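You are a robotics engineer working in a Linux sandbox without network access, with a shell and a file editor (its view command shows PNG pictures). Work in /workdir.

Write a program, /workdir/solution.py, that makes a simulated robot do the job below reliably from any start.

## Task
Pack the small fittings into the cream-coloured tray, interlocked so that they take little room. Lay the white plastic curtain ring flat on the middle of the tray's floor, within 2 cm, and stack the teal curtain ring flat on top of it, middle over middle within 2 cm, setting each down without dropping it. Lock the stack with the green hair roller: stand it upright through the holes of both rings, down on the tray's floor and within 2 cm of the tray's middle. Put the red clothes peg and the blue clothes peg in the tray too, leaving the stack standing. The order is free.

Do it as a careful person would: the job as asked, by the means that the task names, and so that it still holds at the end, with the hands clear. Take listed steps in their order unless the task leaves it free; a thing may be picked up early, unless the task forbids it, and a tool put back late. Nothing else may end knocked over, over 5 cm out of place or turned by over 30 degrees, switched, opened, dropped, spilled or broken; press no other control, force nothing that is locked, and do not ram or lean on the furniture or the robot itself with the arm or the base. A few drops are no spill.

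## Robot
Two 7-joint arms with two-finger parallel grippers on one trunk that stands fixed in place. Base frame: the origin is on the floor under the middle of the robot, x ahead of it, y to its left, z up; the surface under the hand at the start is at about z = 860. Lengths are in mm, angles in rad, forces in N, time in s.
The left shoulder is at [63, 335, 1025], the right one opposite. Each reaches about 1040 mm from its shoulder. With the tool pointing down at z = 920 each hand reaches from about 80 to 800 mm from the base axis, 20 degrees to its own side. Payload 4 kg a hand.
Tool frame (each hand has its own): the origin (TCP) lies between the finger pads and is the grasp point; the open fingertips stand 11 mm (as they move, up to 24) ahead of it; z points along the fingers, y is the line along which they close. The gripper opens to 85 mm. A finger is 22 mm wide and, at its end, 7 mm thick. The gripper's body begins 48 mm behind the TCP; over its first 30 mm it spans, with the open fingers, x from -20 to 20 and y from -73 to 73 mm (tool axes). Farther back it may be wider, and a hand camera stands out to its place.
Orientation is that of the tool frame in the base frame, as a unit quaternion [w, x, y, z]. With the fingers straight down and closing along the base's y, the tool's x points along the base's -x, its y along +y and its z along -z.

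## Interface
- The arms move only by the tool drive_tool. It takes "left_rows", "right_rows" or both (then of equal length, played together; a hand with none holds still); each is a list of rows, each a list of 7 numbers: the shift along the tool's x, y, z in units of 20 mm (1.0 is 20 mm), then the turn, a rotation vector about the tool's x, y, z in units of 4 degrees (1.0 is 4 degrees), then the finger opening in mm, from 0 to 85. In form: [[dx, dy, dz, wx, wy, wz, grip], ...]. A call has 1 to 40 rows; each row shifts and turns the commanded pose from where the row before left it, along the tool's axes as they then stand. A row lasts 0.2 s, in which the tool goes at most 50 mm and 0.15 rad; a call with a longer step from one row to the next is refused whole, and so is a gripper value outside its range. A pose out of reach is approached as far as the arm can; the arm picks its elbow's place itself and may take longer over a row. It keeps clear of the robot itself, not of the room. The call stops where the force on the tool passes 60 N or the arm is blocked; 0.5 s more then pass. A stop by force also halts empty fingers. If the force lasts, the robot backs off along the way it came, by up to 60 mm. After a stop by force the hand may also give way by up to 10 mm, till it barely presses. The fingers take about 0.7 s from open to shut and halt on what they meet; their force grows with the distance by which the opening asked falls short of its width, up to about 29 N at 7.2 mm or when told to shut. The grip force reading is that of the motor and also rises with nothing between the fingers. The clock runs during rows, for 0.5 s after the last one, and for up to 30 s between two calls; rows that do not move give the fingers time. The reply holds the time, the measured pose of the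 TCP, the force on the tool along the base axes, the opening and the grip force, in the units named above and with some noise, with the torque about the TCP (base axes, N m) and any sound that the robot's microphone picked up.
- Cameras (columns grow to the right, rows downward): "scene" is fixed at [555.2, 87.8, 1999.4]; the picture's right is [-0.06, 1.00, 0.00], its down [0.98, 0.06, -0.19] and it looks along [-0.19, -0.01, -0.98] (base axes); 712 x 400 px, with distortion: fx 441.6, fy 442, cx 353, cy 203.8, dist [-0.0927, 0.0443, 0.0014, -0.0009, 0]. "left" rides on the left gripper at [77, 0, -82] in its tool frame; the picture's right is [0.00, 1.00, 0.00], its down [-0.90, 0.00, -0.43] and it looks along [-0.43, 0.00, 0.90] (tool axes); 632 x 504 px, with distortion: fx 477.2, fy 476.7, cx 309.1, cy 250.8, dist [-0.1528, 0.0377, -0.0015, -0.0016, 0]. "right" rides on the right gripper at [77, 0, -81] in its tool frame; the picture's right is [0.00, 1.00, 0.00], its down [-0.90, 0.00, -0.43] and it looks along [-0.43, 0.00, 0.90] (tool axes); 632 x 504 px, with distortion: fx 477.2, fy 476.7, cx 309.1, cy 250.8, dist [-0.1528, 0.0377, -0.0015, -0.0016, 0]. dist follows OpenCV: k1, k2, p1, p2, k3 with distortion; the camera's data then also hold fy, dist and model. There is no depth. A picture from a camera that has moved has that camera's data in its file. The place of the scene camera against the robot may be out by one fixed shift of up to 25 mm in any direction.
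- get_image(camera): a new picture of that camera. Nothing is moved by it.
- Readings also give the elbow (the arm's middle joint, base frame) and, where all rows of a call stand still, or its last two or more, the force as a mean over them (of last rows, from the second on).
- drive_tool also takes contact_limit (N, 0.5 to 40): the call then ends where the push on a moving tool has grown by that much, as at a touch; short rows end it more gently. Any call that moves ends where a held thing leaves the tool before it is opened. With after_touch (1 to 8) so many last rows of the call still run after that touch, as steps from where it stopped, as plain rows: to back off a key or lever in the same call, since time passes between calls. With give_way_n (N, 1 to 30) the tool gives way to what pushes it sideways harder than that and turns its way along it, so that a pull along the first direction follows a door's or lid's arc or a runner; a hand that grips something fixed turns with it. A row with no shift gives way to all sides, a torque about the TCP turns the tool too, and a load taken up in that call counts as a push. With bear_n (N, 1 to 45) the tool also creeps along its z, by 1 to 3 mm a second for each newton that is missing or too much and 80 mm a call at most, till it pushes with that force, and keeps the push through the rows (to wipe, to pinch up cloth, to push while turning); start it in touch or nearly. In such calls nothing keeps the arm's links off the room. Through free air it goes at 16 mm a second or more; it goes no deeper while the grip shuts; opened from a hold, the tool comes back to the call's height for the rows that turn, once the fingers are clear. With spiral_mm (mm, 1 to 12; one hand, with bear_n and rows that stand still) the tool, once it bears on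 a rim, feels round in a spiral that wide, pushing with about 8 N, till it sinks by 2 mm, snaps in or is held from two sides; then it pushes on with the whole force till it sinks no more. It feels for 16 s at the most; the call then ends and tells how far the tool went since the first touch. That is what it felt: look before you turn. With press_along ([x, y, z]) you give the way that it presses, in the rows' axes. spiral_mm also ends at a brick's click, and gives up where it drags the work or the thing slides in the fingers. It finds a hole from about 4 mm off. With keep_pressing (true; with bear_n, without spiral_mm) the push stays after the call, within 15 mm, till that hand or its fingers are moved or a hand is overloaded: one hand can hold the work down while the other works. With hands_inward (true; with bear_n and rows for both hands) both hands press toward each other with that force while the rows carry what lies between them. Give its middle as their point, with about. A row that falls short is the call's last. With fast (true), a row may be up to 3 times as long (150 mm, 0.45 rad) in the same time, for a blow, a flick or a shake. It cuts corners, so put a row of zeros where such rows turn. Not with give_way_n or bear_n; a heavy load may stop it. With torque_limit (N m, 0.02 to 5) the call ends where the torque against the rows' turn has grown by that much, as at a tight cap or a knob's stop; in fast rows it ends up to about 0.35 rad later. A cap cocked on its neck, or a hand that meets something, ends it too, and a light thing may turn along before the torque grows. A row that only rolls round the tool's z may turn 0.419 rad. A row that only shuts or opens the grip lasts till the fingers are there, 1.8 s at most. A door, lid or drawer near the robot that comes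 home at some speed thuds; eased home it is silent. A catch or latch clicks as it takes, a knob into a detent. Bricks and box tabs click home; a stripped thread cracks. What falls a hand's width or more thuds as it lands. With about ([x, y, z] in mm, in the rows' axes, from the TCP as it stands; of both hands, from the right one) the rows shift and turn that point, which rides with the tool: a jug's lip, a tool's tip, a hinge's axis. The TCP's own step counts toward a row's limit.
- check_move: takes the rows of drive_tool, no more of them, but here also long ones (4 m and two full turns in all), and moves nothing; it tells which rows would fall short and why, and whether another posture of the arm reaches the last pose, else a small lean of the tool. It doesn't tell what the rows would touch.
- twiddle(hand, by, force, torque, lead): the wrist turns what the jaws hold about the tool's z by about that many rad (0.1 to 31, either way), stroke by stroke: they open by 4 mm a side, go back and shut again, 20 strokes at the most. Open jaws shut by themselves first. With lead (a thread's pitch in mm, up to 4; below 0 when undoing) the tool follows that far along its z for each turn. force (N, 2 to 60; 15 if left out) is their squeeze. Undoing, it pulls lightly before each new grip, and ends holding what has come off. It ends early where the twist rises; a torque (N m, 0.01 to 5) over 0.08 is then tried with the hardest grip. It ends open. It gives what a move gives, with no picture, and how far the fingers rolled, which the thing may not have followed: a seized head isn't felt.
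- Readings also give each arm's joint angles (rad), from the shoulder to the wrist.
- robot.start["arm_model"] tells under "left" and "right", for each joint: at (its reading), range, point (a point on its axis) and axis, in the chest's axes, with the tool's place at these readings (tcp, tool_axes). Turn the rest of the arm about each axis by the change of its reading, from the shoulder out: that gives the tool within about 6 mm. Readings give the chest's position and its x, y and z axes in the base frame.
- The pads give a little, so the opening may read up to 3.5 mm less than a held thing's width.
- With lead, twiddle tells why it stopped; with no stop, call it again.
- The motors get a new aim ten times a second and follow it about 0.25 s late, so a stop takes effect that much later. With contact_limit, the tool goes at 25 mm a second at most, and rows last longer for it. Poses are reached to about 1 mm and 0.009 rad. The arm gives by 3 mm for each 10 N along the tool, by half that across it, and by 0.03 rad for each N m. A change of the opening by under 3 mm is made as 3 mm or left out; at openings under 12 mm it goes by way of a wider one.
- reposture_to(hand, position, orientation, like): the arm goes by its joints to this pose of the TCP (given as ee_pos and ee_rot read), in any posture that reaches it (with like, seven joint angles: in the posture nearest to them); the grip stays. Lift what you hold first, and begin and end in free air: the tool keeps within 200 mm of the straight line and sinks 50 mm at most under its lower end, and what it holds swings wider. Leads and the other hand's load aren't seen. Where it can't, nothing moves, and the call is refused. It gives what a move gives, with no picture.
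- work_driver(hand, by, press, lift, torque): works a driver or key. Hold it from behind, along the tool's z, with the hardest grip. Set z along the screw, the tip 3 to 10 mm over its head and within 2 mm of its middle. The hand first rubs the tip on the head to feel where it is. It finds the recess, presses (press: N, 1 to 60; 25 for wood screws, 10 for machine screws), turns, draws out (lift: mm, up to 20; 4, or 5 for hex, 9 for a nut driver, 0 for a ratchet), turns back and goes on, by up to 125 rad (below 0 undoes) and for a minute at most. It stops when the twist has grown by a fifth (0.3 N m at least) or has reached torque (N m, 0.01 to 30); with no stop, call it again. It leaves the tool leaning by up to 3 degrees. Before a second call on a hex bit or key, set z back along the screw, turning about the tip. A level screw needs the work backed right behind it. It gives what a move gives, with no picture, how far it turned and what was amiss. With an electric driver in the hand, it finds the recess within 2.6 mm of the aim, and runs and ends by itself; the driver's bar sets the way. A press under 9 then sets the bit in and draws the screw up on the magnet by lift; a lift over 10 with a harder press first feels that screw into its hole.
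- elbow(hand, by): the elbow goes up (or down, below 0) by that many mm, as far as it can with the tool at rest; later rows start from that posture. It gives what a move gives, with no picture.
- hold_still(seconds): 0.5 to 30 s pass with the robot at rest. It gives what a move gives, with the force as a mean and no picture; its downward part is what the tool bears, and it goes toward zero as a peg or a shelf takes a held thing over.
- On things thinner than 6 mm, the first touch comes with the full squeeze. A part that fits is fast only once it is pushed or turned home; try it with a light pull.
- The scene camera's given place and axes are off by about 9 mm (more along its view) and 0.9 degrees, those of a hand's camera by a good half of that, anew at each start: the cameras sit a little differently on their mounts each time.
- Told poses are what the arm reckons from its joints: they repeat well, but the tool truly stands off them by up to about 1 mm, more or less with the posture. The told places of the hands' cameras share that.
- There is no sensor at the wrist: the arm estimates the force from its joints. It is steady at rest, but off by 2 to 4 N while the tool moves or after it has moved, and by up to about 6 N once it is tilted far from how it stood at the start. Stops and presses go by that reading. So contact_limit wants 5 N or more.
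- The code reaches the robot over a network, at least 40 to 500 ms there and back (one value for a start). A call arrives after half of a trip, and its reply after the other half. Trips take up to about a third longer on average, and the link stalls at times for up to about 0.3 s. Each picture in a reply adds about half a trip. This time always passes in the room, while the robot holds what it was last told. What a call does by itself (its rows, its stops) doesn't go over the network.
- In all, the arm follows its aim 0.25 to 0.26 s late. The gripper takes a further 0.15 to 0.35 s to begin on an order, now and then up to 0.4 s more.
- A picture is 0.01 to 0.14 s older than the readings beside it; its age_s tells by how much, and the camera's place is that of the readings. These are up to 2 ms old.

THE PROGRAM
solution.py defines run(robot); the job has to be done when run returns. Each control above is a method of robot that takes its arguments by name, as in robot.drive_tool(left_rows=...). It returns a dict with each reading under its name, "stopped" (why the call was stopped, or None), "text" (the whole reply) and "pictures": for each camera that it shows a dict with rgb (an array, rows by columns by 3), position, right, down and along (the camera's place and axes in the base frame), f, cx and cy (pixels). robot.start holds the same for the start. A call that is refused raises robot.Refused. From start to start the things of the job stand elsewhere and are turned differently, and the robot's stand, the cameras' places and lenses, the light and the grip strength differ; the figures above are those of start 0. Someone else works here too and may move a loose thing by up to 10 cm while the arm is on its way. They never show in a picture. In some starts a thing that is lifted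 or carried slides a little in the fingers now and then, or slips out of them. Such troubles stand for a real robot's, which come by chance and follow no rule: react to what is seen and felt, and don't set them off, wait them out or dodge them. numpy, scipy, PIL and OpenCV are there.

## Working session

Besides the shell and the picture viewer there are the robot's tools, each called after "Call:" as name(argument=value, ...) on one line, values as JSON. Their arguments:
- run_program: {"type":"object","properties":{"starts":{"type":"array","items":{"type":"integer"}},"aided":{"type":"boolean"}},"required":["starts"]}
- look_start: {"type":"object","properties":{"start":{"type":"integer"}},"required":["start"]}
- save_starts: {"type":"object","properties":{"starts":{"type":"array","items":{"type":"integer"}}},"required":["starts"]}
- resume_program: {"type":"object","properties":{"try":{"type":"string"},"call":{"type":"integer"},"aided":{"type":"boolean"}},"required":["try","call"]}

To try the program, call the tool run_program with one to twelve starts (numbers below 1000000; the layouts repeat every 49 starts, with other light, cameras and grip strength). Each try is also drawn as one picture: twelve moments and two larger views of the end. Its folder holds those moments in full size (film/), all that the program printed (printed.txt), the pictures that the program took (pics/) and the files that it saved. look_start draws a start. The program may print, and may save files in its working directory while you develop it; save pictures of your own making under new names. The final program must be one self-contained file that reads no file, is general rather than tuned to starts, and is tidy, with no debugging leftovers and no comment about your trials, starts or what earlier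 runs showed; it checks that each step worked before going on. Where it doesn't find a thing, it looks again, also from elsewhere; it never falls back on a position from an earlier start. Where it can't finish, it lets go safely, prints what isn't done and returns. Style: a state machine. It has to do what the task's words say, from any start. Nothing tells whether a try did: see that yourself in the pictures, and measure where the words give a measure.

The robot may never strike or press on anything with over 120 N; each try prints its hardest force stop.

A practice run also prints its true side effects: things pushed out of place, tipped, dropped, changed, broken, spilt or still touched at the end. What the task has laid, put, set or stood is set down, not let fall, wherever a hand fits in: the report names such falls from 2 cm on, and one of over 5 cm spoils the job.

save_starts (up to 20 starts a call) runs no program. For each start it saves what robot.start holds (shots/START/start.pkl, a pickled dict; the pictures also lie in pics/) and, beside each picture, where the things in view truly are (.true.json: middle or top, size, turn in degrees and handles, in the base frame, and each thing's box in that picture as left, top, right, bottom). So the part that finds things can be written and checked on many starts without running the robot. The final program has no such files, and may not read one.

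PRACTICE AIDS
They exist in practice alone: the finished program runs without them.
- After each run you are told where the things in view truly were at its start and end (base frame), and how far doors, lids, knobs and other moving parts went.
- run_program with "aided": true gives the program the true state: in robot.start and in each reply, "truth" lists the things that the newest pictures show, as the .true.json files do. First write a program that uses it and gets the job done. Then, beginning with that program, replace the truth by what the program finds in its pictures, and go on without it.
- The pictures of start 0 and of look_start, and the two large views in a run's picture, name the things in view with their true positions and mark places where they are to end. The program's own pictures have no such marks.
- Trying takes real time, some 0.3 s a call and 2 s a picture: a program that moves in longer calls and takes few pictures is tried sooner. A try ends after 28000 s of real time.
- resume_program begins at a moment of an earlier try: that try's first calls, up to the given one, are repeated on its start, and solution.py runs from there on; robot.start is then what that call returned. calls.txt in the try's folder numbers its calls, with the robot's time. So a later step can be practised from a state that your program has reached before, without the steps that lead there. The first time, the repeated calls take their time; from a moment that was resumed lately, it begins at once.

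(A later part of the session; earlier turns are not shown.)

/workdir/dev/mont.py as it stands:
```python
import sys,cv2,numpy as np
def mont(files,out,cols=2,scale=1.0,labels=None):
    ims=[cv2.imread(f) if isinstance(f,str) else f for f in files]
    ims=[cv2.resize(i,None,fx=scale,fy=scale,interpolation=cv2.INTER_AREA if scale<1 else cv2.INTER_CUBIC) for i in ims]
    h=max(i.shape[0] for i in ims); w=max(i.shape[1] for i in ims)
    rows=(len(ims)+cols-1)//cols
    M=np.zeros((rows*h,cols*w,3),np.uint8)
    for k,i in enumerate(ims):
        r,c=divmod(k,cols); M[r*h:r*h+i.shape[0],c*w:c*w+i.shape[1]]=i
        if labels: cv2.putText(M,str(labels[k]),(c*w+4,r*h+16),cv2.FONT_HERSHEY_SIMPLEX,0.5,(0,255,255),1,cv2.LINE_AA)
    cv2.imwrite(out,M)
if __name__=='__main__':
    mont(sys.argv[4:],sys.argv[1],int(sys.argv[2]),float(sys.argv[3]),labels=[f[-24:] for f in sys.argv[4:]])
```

View /workdir/view/a.png

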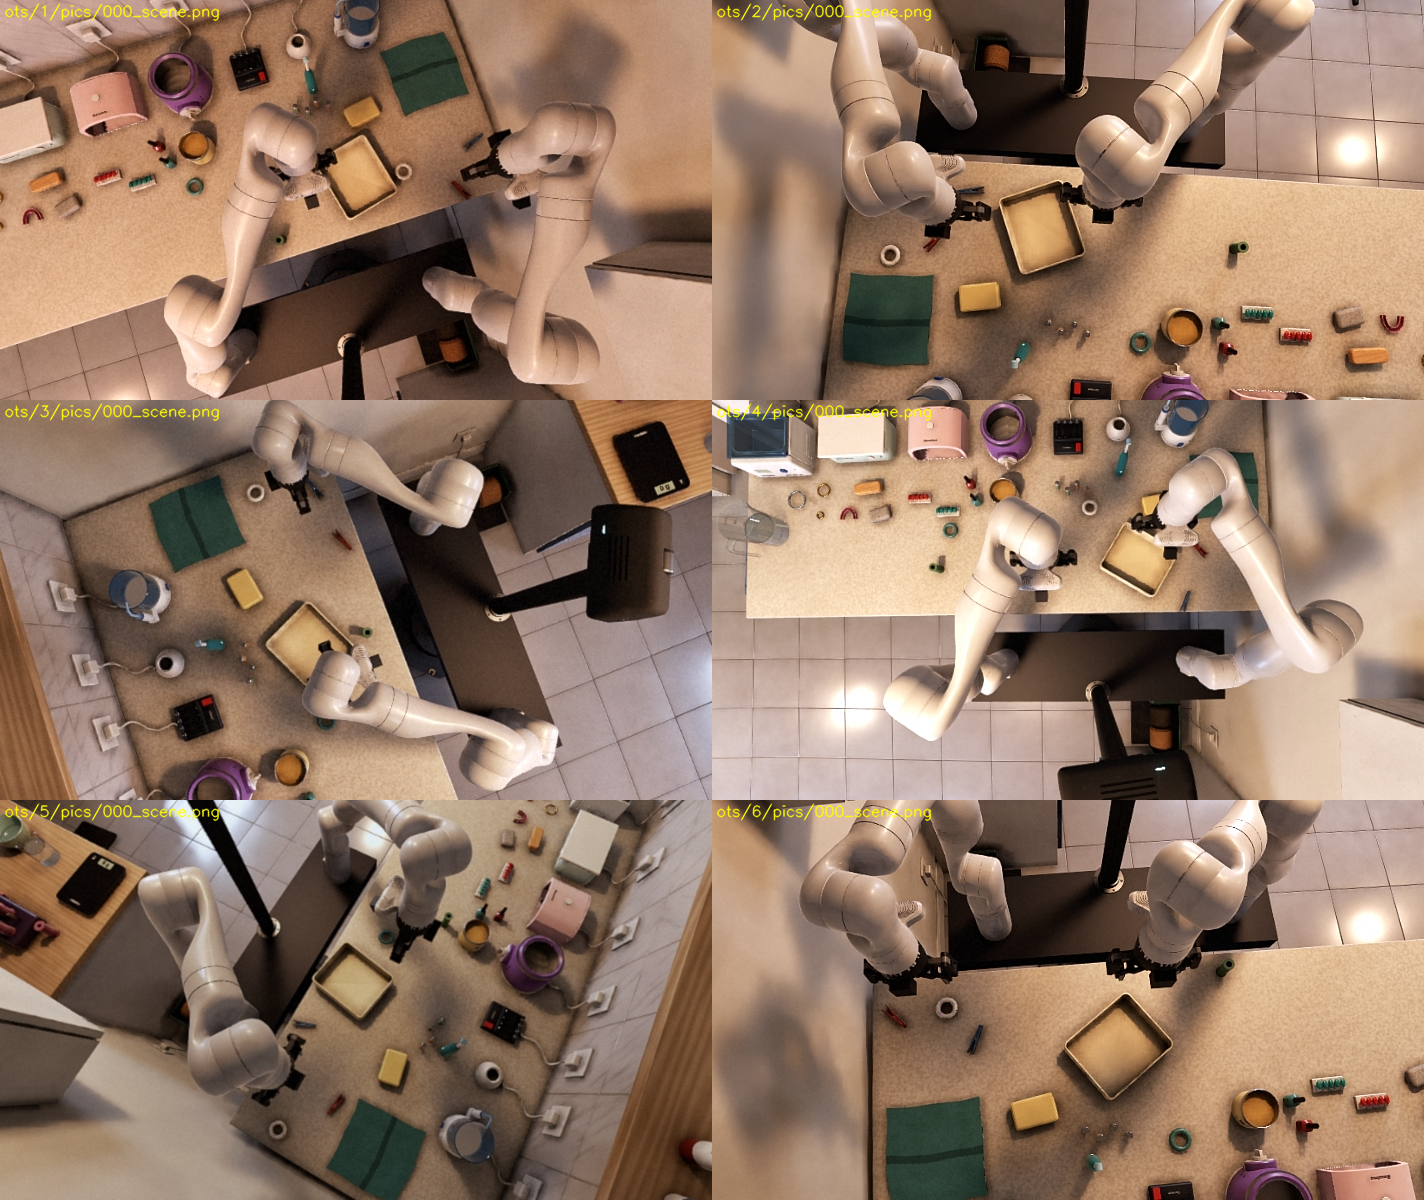

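View /workdir/view/b.png

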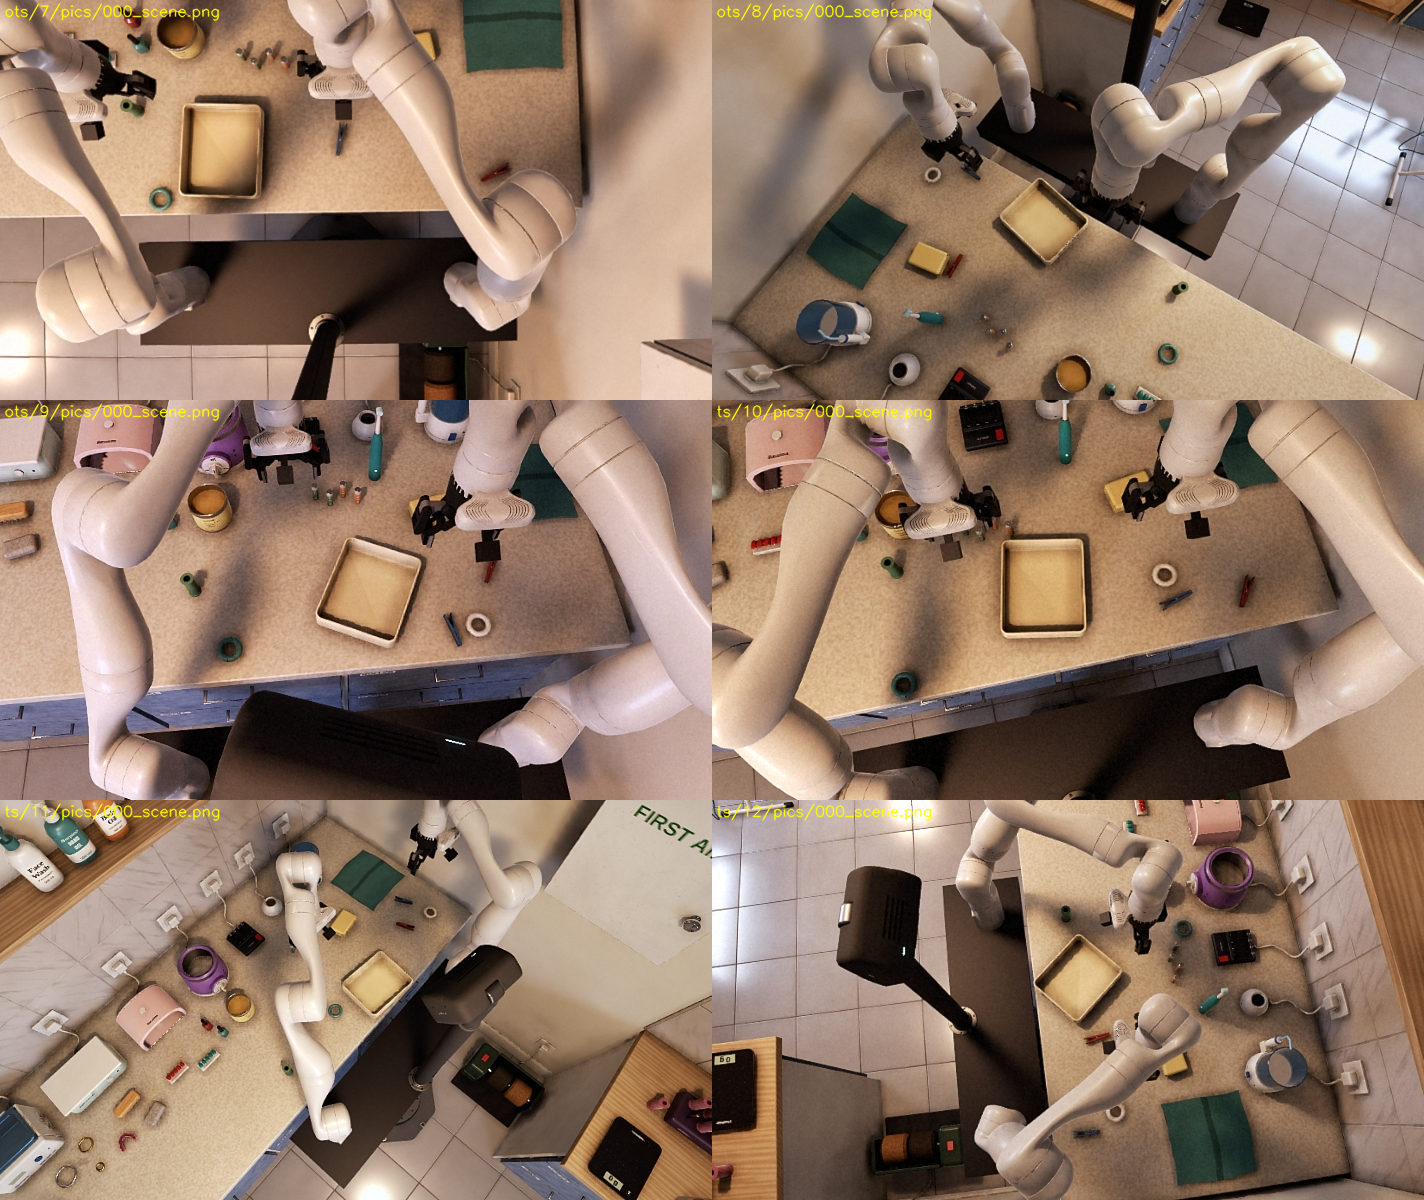

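```bash
cd /workdir; cat > dev/crops.py <<'E'
import json,cv2,numpy as np,sys
sys.path.insert(0,'dev')
from mont import mont
for name,out in [('curtain ring','ring'),('hair roller','roller'),('clothes peg','peg')]:
    ims=[];lab=[]
    for s in range(30):
        for c in ['left','right']:
            im=cv2.imread(f'shots/{s}/pics/000_{c}.png')
            for t in json.load(open(f'shots/{s}/pics/000_{c}.true.json'))['things']:
                if t['name']==name and 'box' in t:
                    l,tp,r,b=t['box']; cx,cy=(l+r)//2,(tp+b)//2
                    R=55
                    if R<cx<632-R and R<cy<360:
                        ims.append(im[cy-R:cy+R,cx-R:cx+R]);lab.append(f"{s}{c[0]} {t['yaw']}")
    print(name,len(ims))
    mont(ims[:24],f'view/{out}.png',6,2.2,lab)
E
python3 dev/crops.py
```

```text
curtain ring 28
hair roller 8
clothes peg 29
```

View /workdir/view/ring.png

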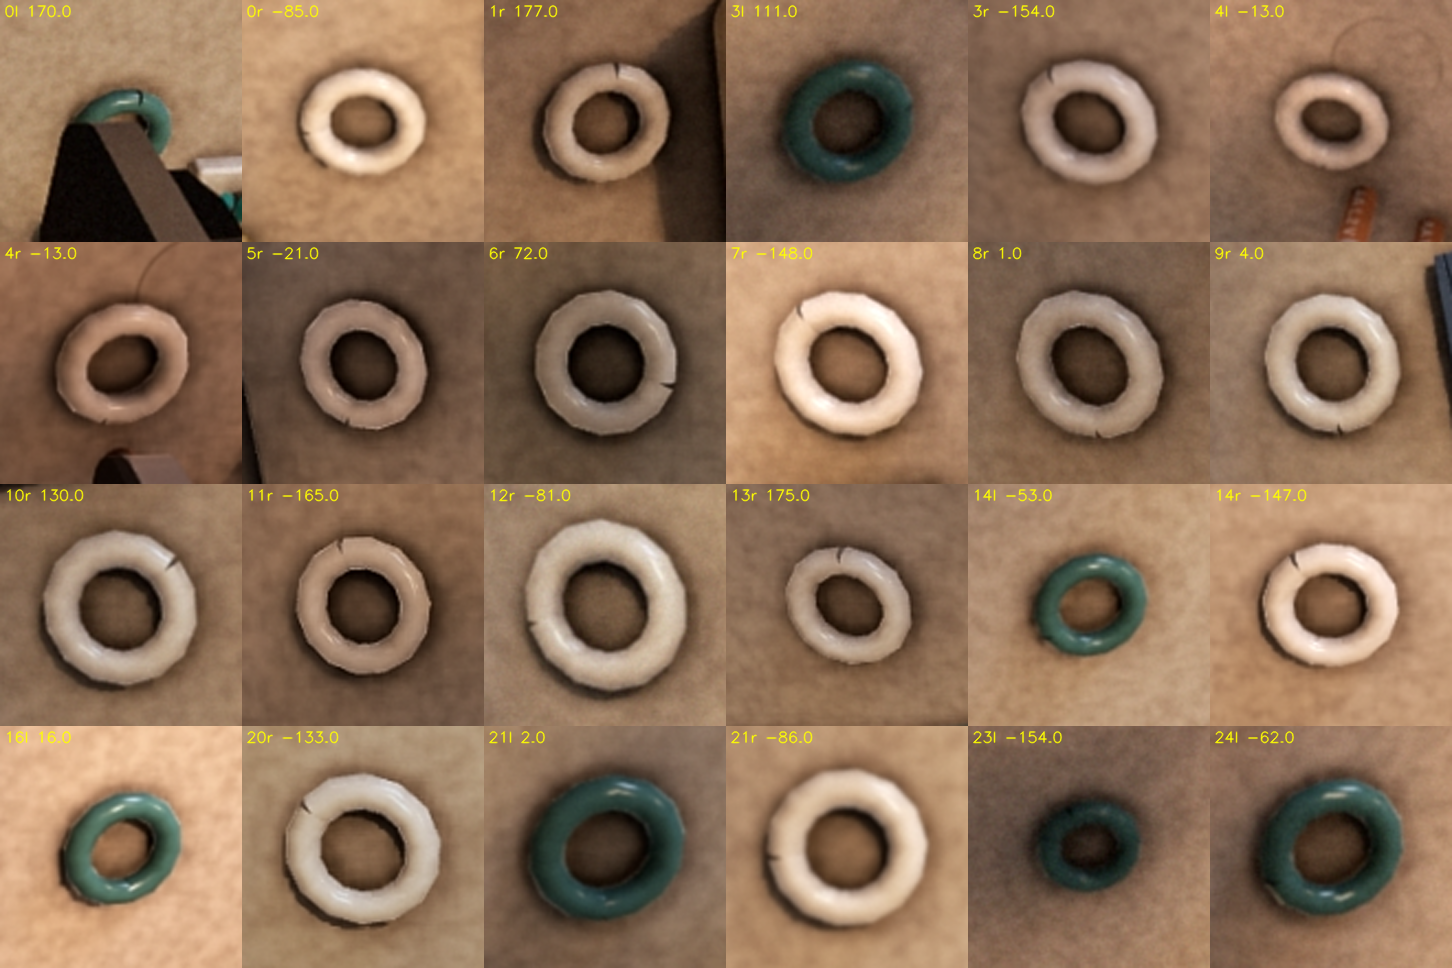

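View /workdir/view/roller.png

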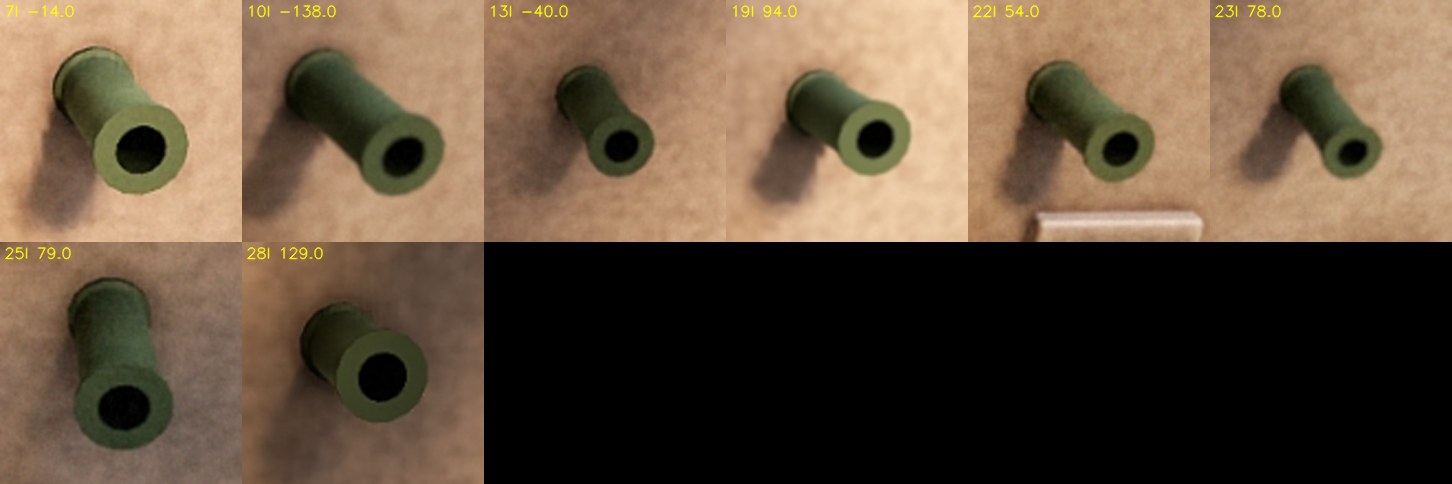

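View /workdir/view/peg.png

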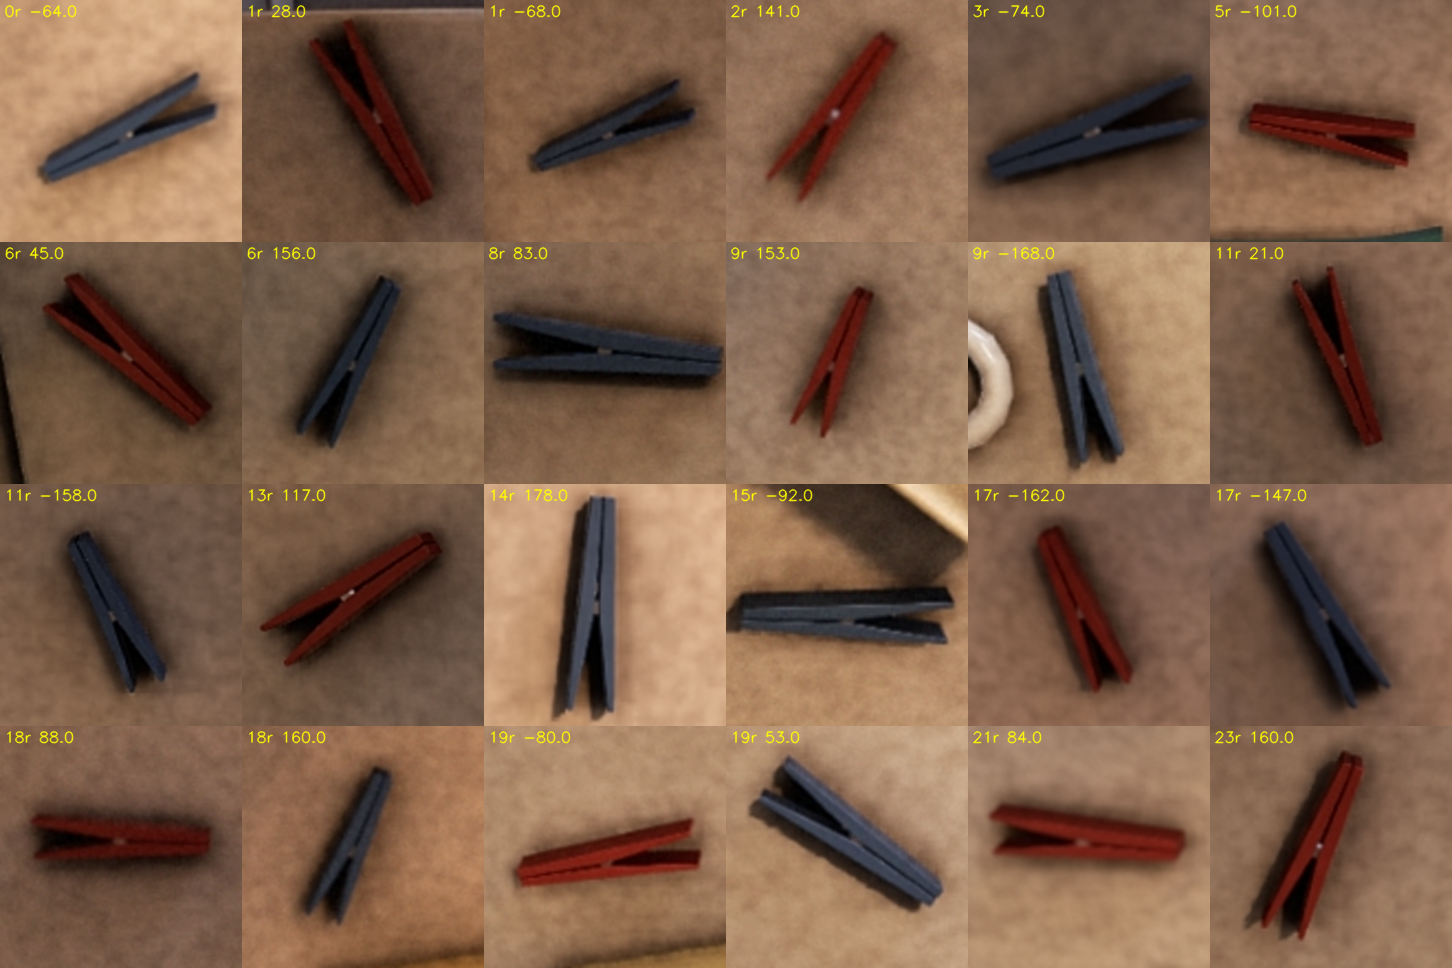

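```bash
cd /workdir; python3 - <<'E'
import pickle
for s in range(0,30,2):
    d=pickle.load(open(f'shots/{s}/start.pkl','rb'))
    print(s,d['left_joint angles'],d['left_elbow'],d['right_joint angles'],d['right_elbow'],d['left_ee_rot'],d['chest position'])
E
cat > dev/base.py <<'E'
import pickle
import numpy as np
from scipy.spatial.transform import Rotation as Rot

def quat(q): return Rot.from_quat([q[1],q[2],q[3],q[0]]).as_matrix()
def down(yaw,pitch=0.0):
    return Rot.from_euler('z',yaw,degrees=True).as_matrix()@np.diag([-1.,1,-1])@Rot.from_euler('y',pitch,degrees=True).as_matrix()
class Bot:
    def __init__(s,robot):
        s.r=robot; s.last=robot.start; s.grip={'left':85,'right':85}; s.log=[]
    def pose(s,h): return np.array(s.last[h+'_ee_pos']),quat(s.last[h+'_ee_rot'])
    def rows(s,h,p,R,g,step=40,turn=0.13):
        p0,R0=s.pose(h); w=Rot.from_matrix(R0.T@R).as_rotvec()
        n=int(max(1,np.ceil(np.linalg.norm(p-p0)/step),np.ceil(np.linalg.norm(w)/turn)))
        out=[];Rc=R0
        for i in range(n):
            out.append(list(Rc.T@(p-p0)/n/20)+list(np.degrees(w)/n/4)+[g]); Rc=Rc@Rot.from_rotvec(w/n).as_matrix()
        return [[float(v) for v in r] for r in out]
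    def move(s,h,p,R,g=None,step=40,hold=0,**kw):
        if g is not None: s.grip[h]=g
        p=np.array(p,float)
        rows=s.rows(h,p,R,s.grip[h],step)+[[0,0,0,0,0,0,s.grip[h]]]*hold
        s.last=s.r.drive_tool(**{h+'_rows':rows},**kw)
        q,Q=s.pose(h); L=s.last
        print(h,'t',L['t'],'aim',p.round(1),'err',(q-p).round(1),np.degrees(Rot.from_matrix(Q@R.T).as_rotvec()).round(2),'F',L[h+'_contact_force'],'w',L[h+'_width'],L[h+'_finger_force'],L['stopped'],list(L['pictures']),L[h+'_joint angles'])
        return L
    def snap(s,c,tag):
        L=s.r.get_image(camera=c); s.log.append((tag,c,L)); return L
    def save(s): pickle.dump(s.log,open('log.pkl','wb'))
E
cat dev/base.py > solution.py; cat >> solution.py <<'E'
def run(robot):
    b=Bot(robot)
    print(robot.start.keys())
    c=np.array([527.,-152,866])
    L=b.move('right',c+[0,0,200],down(0)); print(L['text']); print(L.keys())
    L=b.snap('right','r200'); print(L['text']); print(L.keys())
    for i in range(2): b.move('right',*b.pose('right'))
    b.move('right',c+[0,0,100],down(0)); b.snap('right','r100')
    b.move('right',c+[0,0,100],down(-90)); b.snap('right','r100_90')
    b.move('right',c+[0,0,100],down(-170)); b.snap('right','r100_170')
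    b.move('right',c+[0,0,60],down(-90)); b.snap('right','r60_90')
    e=np.array([350.,-330,0])
    b.move('right',c+[0,0,100],down(0))
    b.move('right',e+[0,0,960],down(0))
    for g in (85,60,47,24,12,0):
        b.move('right',e+[0,0,892],down(0),g,hold=5); b.snap('right',f'g{g}')
        b.move('right',e+[0,0,865],down(0),g,step=2,contact_limit=6)
    b.move('right',e+[0,0,960],down(0),65)
    b.move('right',c+[0,0,100],down(0))
    b.move('right',c+[0,0,18],down(0)); b.snap('right','pre')
    b.move('right',c+[0,0,18],down(0),0,hold=6); b.snap('right','grip')
    b.move('right',c+[0,0,100],down(0)); b.snap('right','lift')
    c=np.array([485.,563,922])
    b.move('left',c+[0,0,120],down(0)); b.snap('left','l120')
    b.move('left',c+[0,0,60],down(0)); b.snap('left','l60')
    b.move('left',c+[0,0,60],down(90)); b.snap('left','l60_90')
    b.move('left',c+[0,0,60],down(170)); b.snap('left','l60_170')
    b.move('left',c+[0,0,60],down(0),50)
    b.move('left',c+[0,0,0],down(0)); b.snap('left','lpre')
    b.move('left',c+[0,0,0],down(0),0,hold=6); b.snap('left','lgrip')
    b.move('left',c+[0,0,80],down(0)); b.snap('left','llift')
    b.snap('scene','end')
    b.save()
E
```

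```text
0 [0.506, 0.08, -0.072, 1.321, 0.007, 1.74, 2.564] [91.9, 319.0, 1444.0] [0.552, 0.112, -0.063, 1.381, 0.007, 1.649, 2.527] [103.1, -310.0, 1443.2] [0.0, 0.0, 1.0, 0.0] [0.0, 0.0, 1024.9]
2 [0.714, 0.227, 0.017, 1.223, -0.003, 1.691, 2.445] [135.1, 271.9, 1435.0] [-0.236, 0.211, -0.754, 1.307, 0.145, 1.679, 2.649] [140.1, -356.9, 1437.2] [0.0, 0.0, 1.0, 0.0] [-0.0, 0.1, 1024.9]
4 [0.599, 0.08, 0.028, 1.332, -0.002, 1.73, 2.571] [90.9, 314.9, 1444.0] [0.089, 0.314, -0.56, 1.25, 0.166, 1.623, 2.522] [187.2, -324.9, 1426.0] [0.0, 0.0, 1.0, 0.0] [-0.1, -0.0, 1024.9]
6 [0.937, 0.473, 0.234, 0.654, -0.117, 2.023, 2.363] [179.0, 178.0, 1399.2] [-0.279, -0.024, 0.026, 1.421, 0.0, 1.745, -2.836] [47.9, -332.1, 1445.0] [0.001, 0.0, 1.0, 0.0] [0.0, 0.3, 1024.9]
8 [0.517, 0.103, -0.086, 1.295, 0.009, 1.742, 2.541] [100.1, 314.0, 1443.0] [-0.703, 0.34, -1.391, 1.463, 0.335, 1.613, 2.48] [154.9, -425.0, 1424.0] [0.001, 0.0, 1.0, -0.001] [-0.0, -0.0, 1024.8]
10 [0.297, 0.361, -0.377, 1.18, 0.131, 1.623, 2.498] [202.2, 293.1, 1419.0] [-0.546, 0.209, -1.056, 1.367, 0.18, 1.669, 2.653] [125.8, -379.9, 1438.0] [0.0, 0.0, 1.0, 0.0] [0.2, 0.1, 1024.9]
12 [0.316, 0.372, -0.356, 1.262, 0.127, 1.529, 2.489] [205.0, 289.0, 1418.0] [-0.49, 0.326, -1.18, 1.407, 0.3, 1.606, 2.48] [169.0, -399.1, 1424.9] [0.0, 0.001, 1.0, 0.0] [0.1, -0.0, 1024.8]
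14 [0.953, -0.072, 0.457, 1.377, 0.033, 1.829, 2.653] [48.9, 356.0, 1444.9] [0.175, 0.094, -0.452, 1.408, 0.042, 1.648, 2.52] [98.1, -328.9, 1444.1] [0.0, 0.0, 1.0, 0.001] [0.1, 0.1, 1024.8]
16 [1.841, -0.412, 1.401, 1.426, 0.419, 1.77, 2.775] [113.8, 484.0, 1412.9] [0.562, 0.122, 1.154, 1.454, -0.11, 1.634, -2.562] [112.9, -307.0, 1442.2] [0.001, 0.0, 1.0, 0.002] [-0.1, 0.1, 1024.6]
18 [0.518, 0.222, -0.229, 1.272, 0.051, 1.651, 2.402] [142.2, 290.0, 1436.0] [1.826, -0.499, 0.986, 1.457, 0.443, 1.941, 2.412] [117.1, -518.1, 1396.9] [0.001, 0.0, 1.0, -0.001] [0.1, 0.2, 1024.7]
20 [1.756, -0.33, 1.168, 1.468, 0.311, 1.796, 2.604] [92.9, 457.1, 1425.0] [0.763, 0.265, 0.037, 1.262, -0.01, 1.614, 2.414] [143.9, -256.7, 1431.1] [0.001, 0.0, 1.0, 0.0] [-0.1, 0.1, 1024.8]
22 [0.169, 0.042, -0.042, 1.34, 0.002, 1.756, 2.93] [78.1, 332.0, 1445.0] [0.222, 0.351, -0.442, 1.304, 0.147, 1.52, 2.496] [200.1, -305.1, 1421.2] [0.002, 0.0, 1.0, 0.0] [0.1, 0.1, 1024.8]
24 [0.19, 0.293, -0.401, 1.264, 0.113, 1.606, 2.571] [178.1, 313.1, 1428.0] [-0.244, 0.218, -0.773, 1.316, 0.152, 1.669, 2.641] [141.9, -357.9, 1437.1] [0.0, 0.0, 1.0, 0.0] [-0.1, 0.1, 1024.8]
26 [0.585, 0.485, -0.12, 0.833, 0.058, 1.826, 2.464] [226.1, 226.0, 1397.2] [0.632, 0.239, 1.248, 1.384, -0.234, 1.677, -2.562] [151.2, -275.0, 1432.0] [0.0, 0.0, 1.0, 0.0] [-0.1, -0.2, 1024.9]
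28 [0.593, 0.134, -0.035, 1.344, 0.005, 1.663, 2.513] [110.0, 303.1, 1442.2] [-0.84, 0.372, -1.566, 1.438, 0.375, 1.693, 2.464] [149.0, -447.0, 1419.0] [-0.001, 0.0, 1.0, 0.0] [0.0, -0.2, 1024.7]
```

Call:
run_program(starts=[0], aided=true)

```text
start 0: the program ran to its end; ended at 78 s after 56 calls; force stops 0; side effects: hair roller is still touched; curtain ring is still touched; picture: runs/003_start0/film.png
truly, at the start (base frame, mm): curtain ring middle [527.0, -152.0, 866.0], turned -85.0 degrees; sorting tray top [400.0, 17.0, 864.0], turned 80.0 degrees; curtain ring middle [593.0, 364.0, 866.0], turned 170.0 degrees; hair roller middle [485.0, 563.0, 891.0], turned -11.0 degrees; clothes peg middle [500.0, -426.0, 866.0], turned -50.0 degrees; sorting tray middle [400.0, 17.0, 882.0], turned 80.0 degrees; clothes peg middle [433.0, -196.0, 866.0], turned -64.0 degrees; peg jaw middle [441.0, -194.0, 866.0], turned to -0.0 degrees (shut 0.0, open 18.0); bath sponge middle [630.0, -250.0, 876.0]; peg jaw middle [507.0, -422.0, 866.0], turned to -0.0 degrees (shut 0.0, open 18.0); wax tin middle [670.0, 250.0, 895.0], turned -90.0 degrees
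truly, at the end (base frame, mm): curtain ring middle [526.0, -152.0, 947.0], turned -84.0 degrees; sorting tray top [400.0, 17.0, 864.0], turned 80.0 degrees; curtain ring middle [593.0, 364.0, 866.0], turned 170.0 degrees; hair roller middle [484.0, 562.0, 970.0], turned -11.0 degrees; clothes peg middle [500.0, -426.0, 866.0], turned -50.0 degrees; sorting tray middle [400.0, 17.0, 882.0], turned 80.0 degrees; clothes peg middle [433.0, -196.0, 866.0], turned -64.0 degrees; peg jaw middle [441.0, -194.0, 866.0], turned to -0.0 degrees (shut 0.0, open 18.0); bath sponge middle [630.0, -250.0, 876.0]; teal gel nail stand middle [630.0, 450.0, 873.0], turned -90.0 degrees; electric toothbrush middle [750.0, -130.0, 971.0], turned -90.0 degrees; pumice stone middle [630.0, 690.0, 872.0], turned -75.0 degrees; red gel nail stand middle [680.0, 550.0, 873.0], turned -90.0 degrees; rechargeable battery middle [680.0, 66.0, 885.0], turned -90.0 degrees; peg jaw middle [507.0, -422.0, 866.0], turned to -0.0 degrees (shut 0.0, open 18.0); nail polish bottle middle [660.0, 350.0, 896.0], turned -70.0 degrees
truly, parts that move: peg jaw turns from 0 (shut) to 18 (open) degrees: -0 at the start, -0 to -0 on the way, -0 at the end; peg jaw turns from 0 (shut) to 18 (open) degrees: -0 at the start, -0 to -0 on the way, -0 at the end; battery charger switch turns from 0 (shut) to 20 (open) degrees: 0 at the start, 0 to 0 on the way, 0 at the end; water flosser switch turns from 0 (shut) to 20 (open) degrees: -0 at the start, -0 to -0 on the way, -0 at the end
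0.227, 0.745, 2.892]
right t 46.4 aim [ 350. -330.  865.] err [ 0.4  0.  19.1] [0.   0.34 0.  ] F [0.5, -1.7, 0.7] w 0.0 21.3 stopped in row 6 (right hand): the force on the tool changed by as much as was asked; the commanded pose now lies on the row's line, as far along as the tool got [] [-0.522, 0.279, -0.623, 2.215, 0.248, 0.717, 2.869]
right t 47.9 aim [ 350. -330.  960.] err [-0.6 -0.9 -0.1] [ 0.   -0.23  0.11] F [-0.1, -1.9, -0.9] w 64.8 0.1 None [] [-0.641, 0.105, -0.682, 2.08, 0.08, 0.977, 3.06]
right t 50.1 aim [ 527. -152.  966.] err [ 0.5 -0.1 -0.5] [-0.11 -0.11  0.11] F [-0.2, 0.0, -0.3] w 64.8 0.0 None [] [-0.016, 0.604, -0.648, 1.415, 0.372, 1.243, 2.48]
right t 51.3 aim [ 527. -152.  884.] err [-0.4  0.4  0.6] [ 0.23  0.11 -0.23] F [-1.1, -0.8, -1.3] w 64.8 0.1 None [] [-0.002, 0.695, -0.607, 1.545, 0.433, 1.042, 2.419]
right t 53.6 aim [ 527. -152.  884.] err [ 0.4 -0.2  0.8] [ 0.23  0.11 -0.23] F [0.4, -1.7, 1.9] w 53.6 29.1 None [] [-0.003, 0.695, -0.607, 1.543, 0.433, 1.04, 2.421]
right t 55.1 aim [ 527. -152.  966.] err [-0.7  0.4 -0.1] [-0.34 -0.23  0.34] F [0.1, -1.4, -1.0] w 53.6 28.3 None [] [-0.016, 0.602, -0.654, 1.419, 0.38, 1.246, 2.473]
left t 59.6 aim [ 485.  563. 1042.] err [ 0.  -0.2  0.2] [-0.23  0.    0.  ] F [-0.9, -0.8, 2.6] w 85.2 0.2 None [] [-1.131, 0.763, -1.337, 1.292, 0.735, 1.616, 3.063]
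left t 60.8 aim [485. 563. 982.] err [-0.4 -0.1 -1.1] [0.11 0.11 0.  ] F [-0.3, -0.3, 2.9] w 85.2 0.1 None [] [-1.145, 0.813, -1.293, 1.433, 0.78, 1.47, 3.007]
left t 64.2 aim [485. 563. 982.] err [-0.2 -0.2  0.3] [ 0.32 -0.16  0.16] F [-0.6, -0.9, 0.2] w 85.2 0.1 None [] [-1.021, 0.627, -0.904, 1.438, 0.503, 1.314, 1.653]
left t 67.3 aim [485. 563. 982.] err [-0.7  0.3  1.4] [-0.21  0.25 -0.33] F [-1.0, -0.6, -0.1] w 85.2 0.0 None [] [-0.846, 0.532, -0.553, 1.433, 0.281, 1.26, 0.449]
left t 72.7 aim [485. 563. 982.] err [-0.7  0.6 -1.7] [ 0.23 -0.34  0.23] F [-1.1, -0.1, 2.0] w 50.4 0.1 None [] [-1.152, 0.812, -1.293, 1.44, 0.78, 1.459, 3.004]
left t 73.9 aim [485. 563. 922.] err [-0.3 -0.7  0.2] [-0.23  0.34 -0.23] F [-0.4, -0.8, 1.4] w 50.4 0.1 None [] [-1.141, 0.885, -1.25, 1.532, 0.848, 1.354, 2.953]
left t 76.1 aim [485. 563. 922.] err [0.4 0.4 0.3] [-0.23 -0.23  0.34] F [0.3, -1.0, 1.9] w 26.4 29.3 None [] [-1.147, 0.883, -1.251, 1.538, 0.848, 1.344, 2.946]
left t 77.5 aim [ 485.  563. 1002.] err [-0.1 -0.5  0. ] [ 0.34  0.11 -0.23] F [-0.4, -1.1, 0.1] w 26.4 28.3 None [] [-1.14, 0.789, -1.304, 1.391, 0.763, 1.513, 3.028]
```

```bash
cd /workdir; ls runs/003_start0 runs/003_start0/pics; head -c 7000 runs/003_start0/printed.txt | cut -c1-260; head -5 runs/003_start0/calls.txt | cut -c1-300
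```

```text
runs/003_start0:
calls.txt
film
film.png
log.pkl
pics
printed.txt
solution.py

runs/003_start0/pics:
000_left.json
000_left.png
000_right.json
000_right.png
000_scene.json
000_scene.png
002_right.json
002_right.png
006_right.json
006_right.png
009_right.json
009_right.png
012_right.json
012_right.png
014_right.json
014_right.png
019_right.json
019_right.png
023_right.json
023_right.png
027_right.json
027_right.png
030_right.json
030_right.png
034_right.json
034_right.png
038_right.json
038_right.png
044_right.json
044_right.png
046_right.json
046_right.png
049_right.json
049_right.png
051_left.json
051_left.png
054_left.json
054_left.png
056_left.json
056_left.png
059_left.json
059_left.png
063_left.json
063_left.png
065_left.json
065_left.png
067_left.json
067_left.png
068_scene.json
068_scene.png
dict_keys(['stopped', 'text', 't', 'left_ee_pos', 'left_ee_rot', 'left_contact_force', 'left_wrist_torque', 'left_width', 'left_finger_force', 'left_joint angles', 'left_elbow', 'right_ee_pos', 'right_ee_rot', 'right_contact_force', 'right_wrist_torque', 'righ
right t 1.8 aim [ 527. -152. 1066.] err [ 0.7 -0.6 -0.6] [0.   0.11 0.  ] F [0.1, -1.0, -0.5] w 85.2 0.0 None [] [0.354, 0.463, -0.009, 1.192, 0.003, 1.489, 2.779]
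t: 1.8
left_ee_pos: [347.7, 144.0, 1187.9]
left_ee_rot: [0.0, 0.0, 1.0, 0.0]
left_contact_force: [-1.3, -0.9, 0.3]
left_wrist_torque: [0.08, -0.13, -0.01]
left_width: 85.2
left_finger_force: 0.2
left_joint angles: [0.506, 0.08, -0.073, 1.321, 0.007, 1.74, 2.564]
left_elbow: [91.9, 319.0, 1444.0]
right_ee_pos: [527.7, -152.6, 1065.4]
right_ee_rot: [-0.001, 0.0, 1.0, 0.0]
right_contact_force: [0.1, -1.0, -0.5]
right_wrist_torque: [0.09, -0.01, 0.25]
right_width: 85.2
right_finger_force: 0.0
right_joint angles: [0.354, 0.463, -0.009, 1.192, 0.003, 1.489, 2.779]
right_elbow: [237.9, -270.1, 1401.1]
right joints allow a turn about the tool's z of: [6.283, -0.349]
chest position: [0.0, 0.0, 1024.9]
chest axes: [[1.0, 0.0, 0.0], [0.0, 1.0, 0.0], [0.0, 0.0, 1.0]]
dict_keys(['stopped', 'text', 't', 'left_ee_pos', 'left_ee_rot', 'left_contact_force', 'left_wrist_torque', 'left_width', 'left_finger_force', 'left_joint angles', 'left_elbow', 'right_ee_pos', 'right_ee_rot', 'right_contact_force', 'right_wrist_torque', 'righ
taken
dict_keys(['stopped', 'text', 'taken', 'truth', 'pictures'])
right t 2.8 aim [ 527.7 -152.6 1065.4] err [-0.5  0.3  0.5] [ 0.   -0.11  0.  ] F [-0.4, -2.1, -0.4] w 85.2 0.1 None [] [0.356, 0.459, -0.009, 1.196, 0.003, 1.485, 2.777]
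right t 3.7 aim [ 527.2 -152.3 1065.9] err [ 0.   0.  -0.1] [0. 0. 0.] F [-0.4, -1.9, -0.6] w 85.2 0.1 None [] [0.356, 0.459, -0.009, 1.196, 0.003, 1.487, 2.777]
right t 4.9 aim [ 527. -152.  966.] err [-0.5  0.6  0.8] [0. 0. 0.] F [0.5, -1.5, 1.1] w 85.2 0.1 None [] [0.365, 0.515, 0.002, 1.431, -0.002, 1.196, 2.78]
right t 8.3 aim [ 527. -152.  966.] err [ 0.1 -0.9 -1.1] [ 0.16  0.   -0.  ] F [-0.4, -1.4, -0.4] w 85.2 0.0 None [] [0.593, 0.527, 0.379, 1.445, -0.201, 1.206, 1.381]
right t 11.4 aim [ 527. -152.  966.] err [-0.3  1.2  0. ] [ 0.12 -0.1  -0.02] F [0.6, -1.2, 0.4] w 85.2 0.1 None [] [0.791, 0.576, 0.709, 1.452, -0.384, 1.251, 0.134]
right t 14.4 aim [ 527. -152.  926.] err [ 0.9 -1.1  0.6] [-0.32 -0.   -0.08] F [-0.1, -1.5, -0.3] w 85.2 0.0 None [] [0.586, 0.569, 0.361, 1.506, -0.208, 1.108, 1.384]
right t 17.9 aim [ 527. -152.  966.] err [-0.2  0.5 -0.6] [-0.11 -0.11  0.  ] F [-0.5, 0.4, -0.4] w 85.2 0.0 None [] [0.354, 0.515, -0.016, 1.433, 0.01, 1.192, 2.77]
right t 20.5 aim [ 350. -330.  960.] err [ 0.  -0.8 -0.1] [-0.11  0.23  0.11] F [0.7, 0.5, -0.1] w 85.2 0.0 None [] [-0.618, 0.11, -0.663, 2.073, 0.084, 0.986, 3.054]
right t 22.5 aim [ 350. -330.  892.] err [0.2 0.9 0.5] [0.34 0.23 0.  ] F [0.0, -0.9, -0.3] w 85.2 0.1 None [] [-0.538, 0.257, -0.627, 2.203, 0.209, 0.744, 2.911]
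right t 25.9 aim [ 350. -330.  865.] err [0.1 0.4 5.9] [ 0.   -0.23  0.  ] F [0.0, -1.4, 0.8] w 85.2 0.1 stopped in row 13 (right hand): the force on the tool changed by as much as was asked; the commanded pose now lies on the row's line, as far along as the t
right t 27.7 aim [ 350. -330.  892.] err [-0.1  0.2  0.1] [ 0.   -0.23  0.  ] F [0.6, -1.7, -0.1] w 60.4 0.0 None [] [-0.534, 0.251, -0.628, 2.21, 0.222, 0.735, 2.899]
right t 30.4 aim [ 350. -330.  865.] err [ 0.1 -0.6 14. ] [0.   0.23 0.  ] F [-1.6, -0.8, 0.5] w 60.4 0.4 stopped in row 10 (right hand): the force on the tool changed by as much as was asked; the commanded pose now lies on the row's line, as far along as the 
right t 32.3 aim [ 350. -330.  892.] err [-0.2  0.2 -0.1] [0.   0.23 0.  ] F [-0.5, -0.5, -0.2] w 47.2 0.1 None [] [-0.532, 0.258, -0.63, 2.204, 0.223, 0.744, 2.894]
right t 34.7 aim [ 350. -330.  865.] err [-0.3  0.1 16.4] [ 0.   -0.23  0.  ] F [0.0, -1.1, 0.8] w 47.2 0.0 stopped in row 8 (right hand): the force on the tool changed by as much as was asked; the commanded pose now lies on the row's line, as far along as the
right t 36.5 aim [ 350. -330.  892.] err [-0.5 -0.1 -0.2] [ 0.   -0.23  0.  ] F [-0.9, -0.5, -0.9] w 24.4 0.1 None [] [-0.538, 0.253, -0.632, 2.211, 0.223, 0.733, 2.896]
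right t 38.6 aim [ 350. -330.  865.] err [ 0.1  0.1 19.2] [0.   0.23 0.  ] F [0.1, -1.3, 0.5] w 24.4 0.1 stopped in row 6 (right hand): the force on the tool changed by as much as was asked; the commanded pose now lies on the row's line, as far along as the to
right t 40.4 aim [ 350. -330.  892.] err [ 0.   0.2 -0.7] [ 0.   -0.23  0.  ] F [0.8, -0.7, 1.1] w 12.4 0.0 None [] [-0.538, 0.257, -0.634, 2.211, 0.227, 0.733, 2.894]
right t 42.4 aim [ 350. -330.  865.] err [-0.1  0.4 19.3] [ 0.   -0.11  0.  ] F [-0.3, -0.8, 1.6] w 12.4 0.1 stopped in row 6 (right hand): the force on the tool changed by as much as was asked; the commanded pose now lies on the row's line, as far along as th
right t 44.3 aim [ 350. -330.  892.] err [ 0.1  0.  -0.1] [0.   0.34 0.  ] F [-0.6, -2.3, -0.8] w 0.0 21.2 None [] [-0.536, 0.26, -0.634, 2.203, 0.227, 0.745, 2.892]
right t 46.4 aim [ 350. -330.  865.] err [ 0.4  0.  19.1] [0.   0.34 0.  ] F [0.5, -1.7, 0.7] w 0.0 21.3 stopped in row 6 (right hand): the force on the tool changed by as much as was asked; the commanded pose now lies on the row's line, as far along as the to
right t 47.9 aim [ 350. -330.  960.] err [-0.6 -0.9 -0.1] [ 0.   -0.23  0.11] F [-0.1, -1.9, -0.9] w 64.8 0.1 None [] [-0.641, 0.105, -0.682, 2.08, 0.08, 0.977, 3.06]
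right t 50.1 aim [ 527. -152.  966.] err [ 0.5 -0.1 -0.5] [-0.11 -0.11  0.11] F [-0.2, 0.0, -0.3] w 64.8 0.0 None [] [-0.016, 0.604, -0.648, 1.415, 0.372, 1.243, 2.48]
right t 51.3 aim [ 527. -152.  884.] err [-0.4  0.4  0.6] [ 0.23  0.11 -0.23] F [-1.1, -0.8, -1.3] w 64.8 0.1 None [] [-0.002, 0.695, -0.607, 1.545, 0.433, 1.042, 2.419]
right t 53.6 aim [ 527. -152.  884.] err [ 0.4 -0.2  0.8] [ 0.23  0.11 -0.23] F [0.4, -1.7, 1.9] w 53.6 29.1 None [] [-0.003, 0.695, -0.607, 1.543, 0.433, 1.04, 2.421]
right t 55.1 aim [ 527. -152.  966.] err [-0.7  0.4 -0.1] [-0.34 -0.23  0.34] F [0.1, -1.4, -1.0] w 53.6 28.3 None [] [-0.016, 0.602, -0.654, 1.419, 0.38, 1.246, 2.473]
left t 59.6 aim [ 485.  563. 1042.] err [ 0.  -0.2  0.2] [-0.23  0.
1 1.8 s drive_tool
2 1.9 s get_image
3 2.8 s drive_tool
4 3.7 s drive_tool
5 4.9 s drive_tool
```

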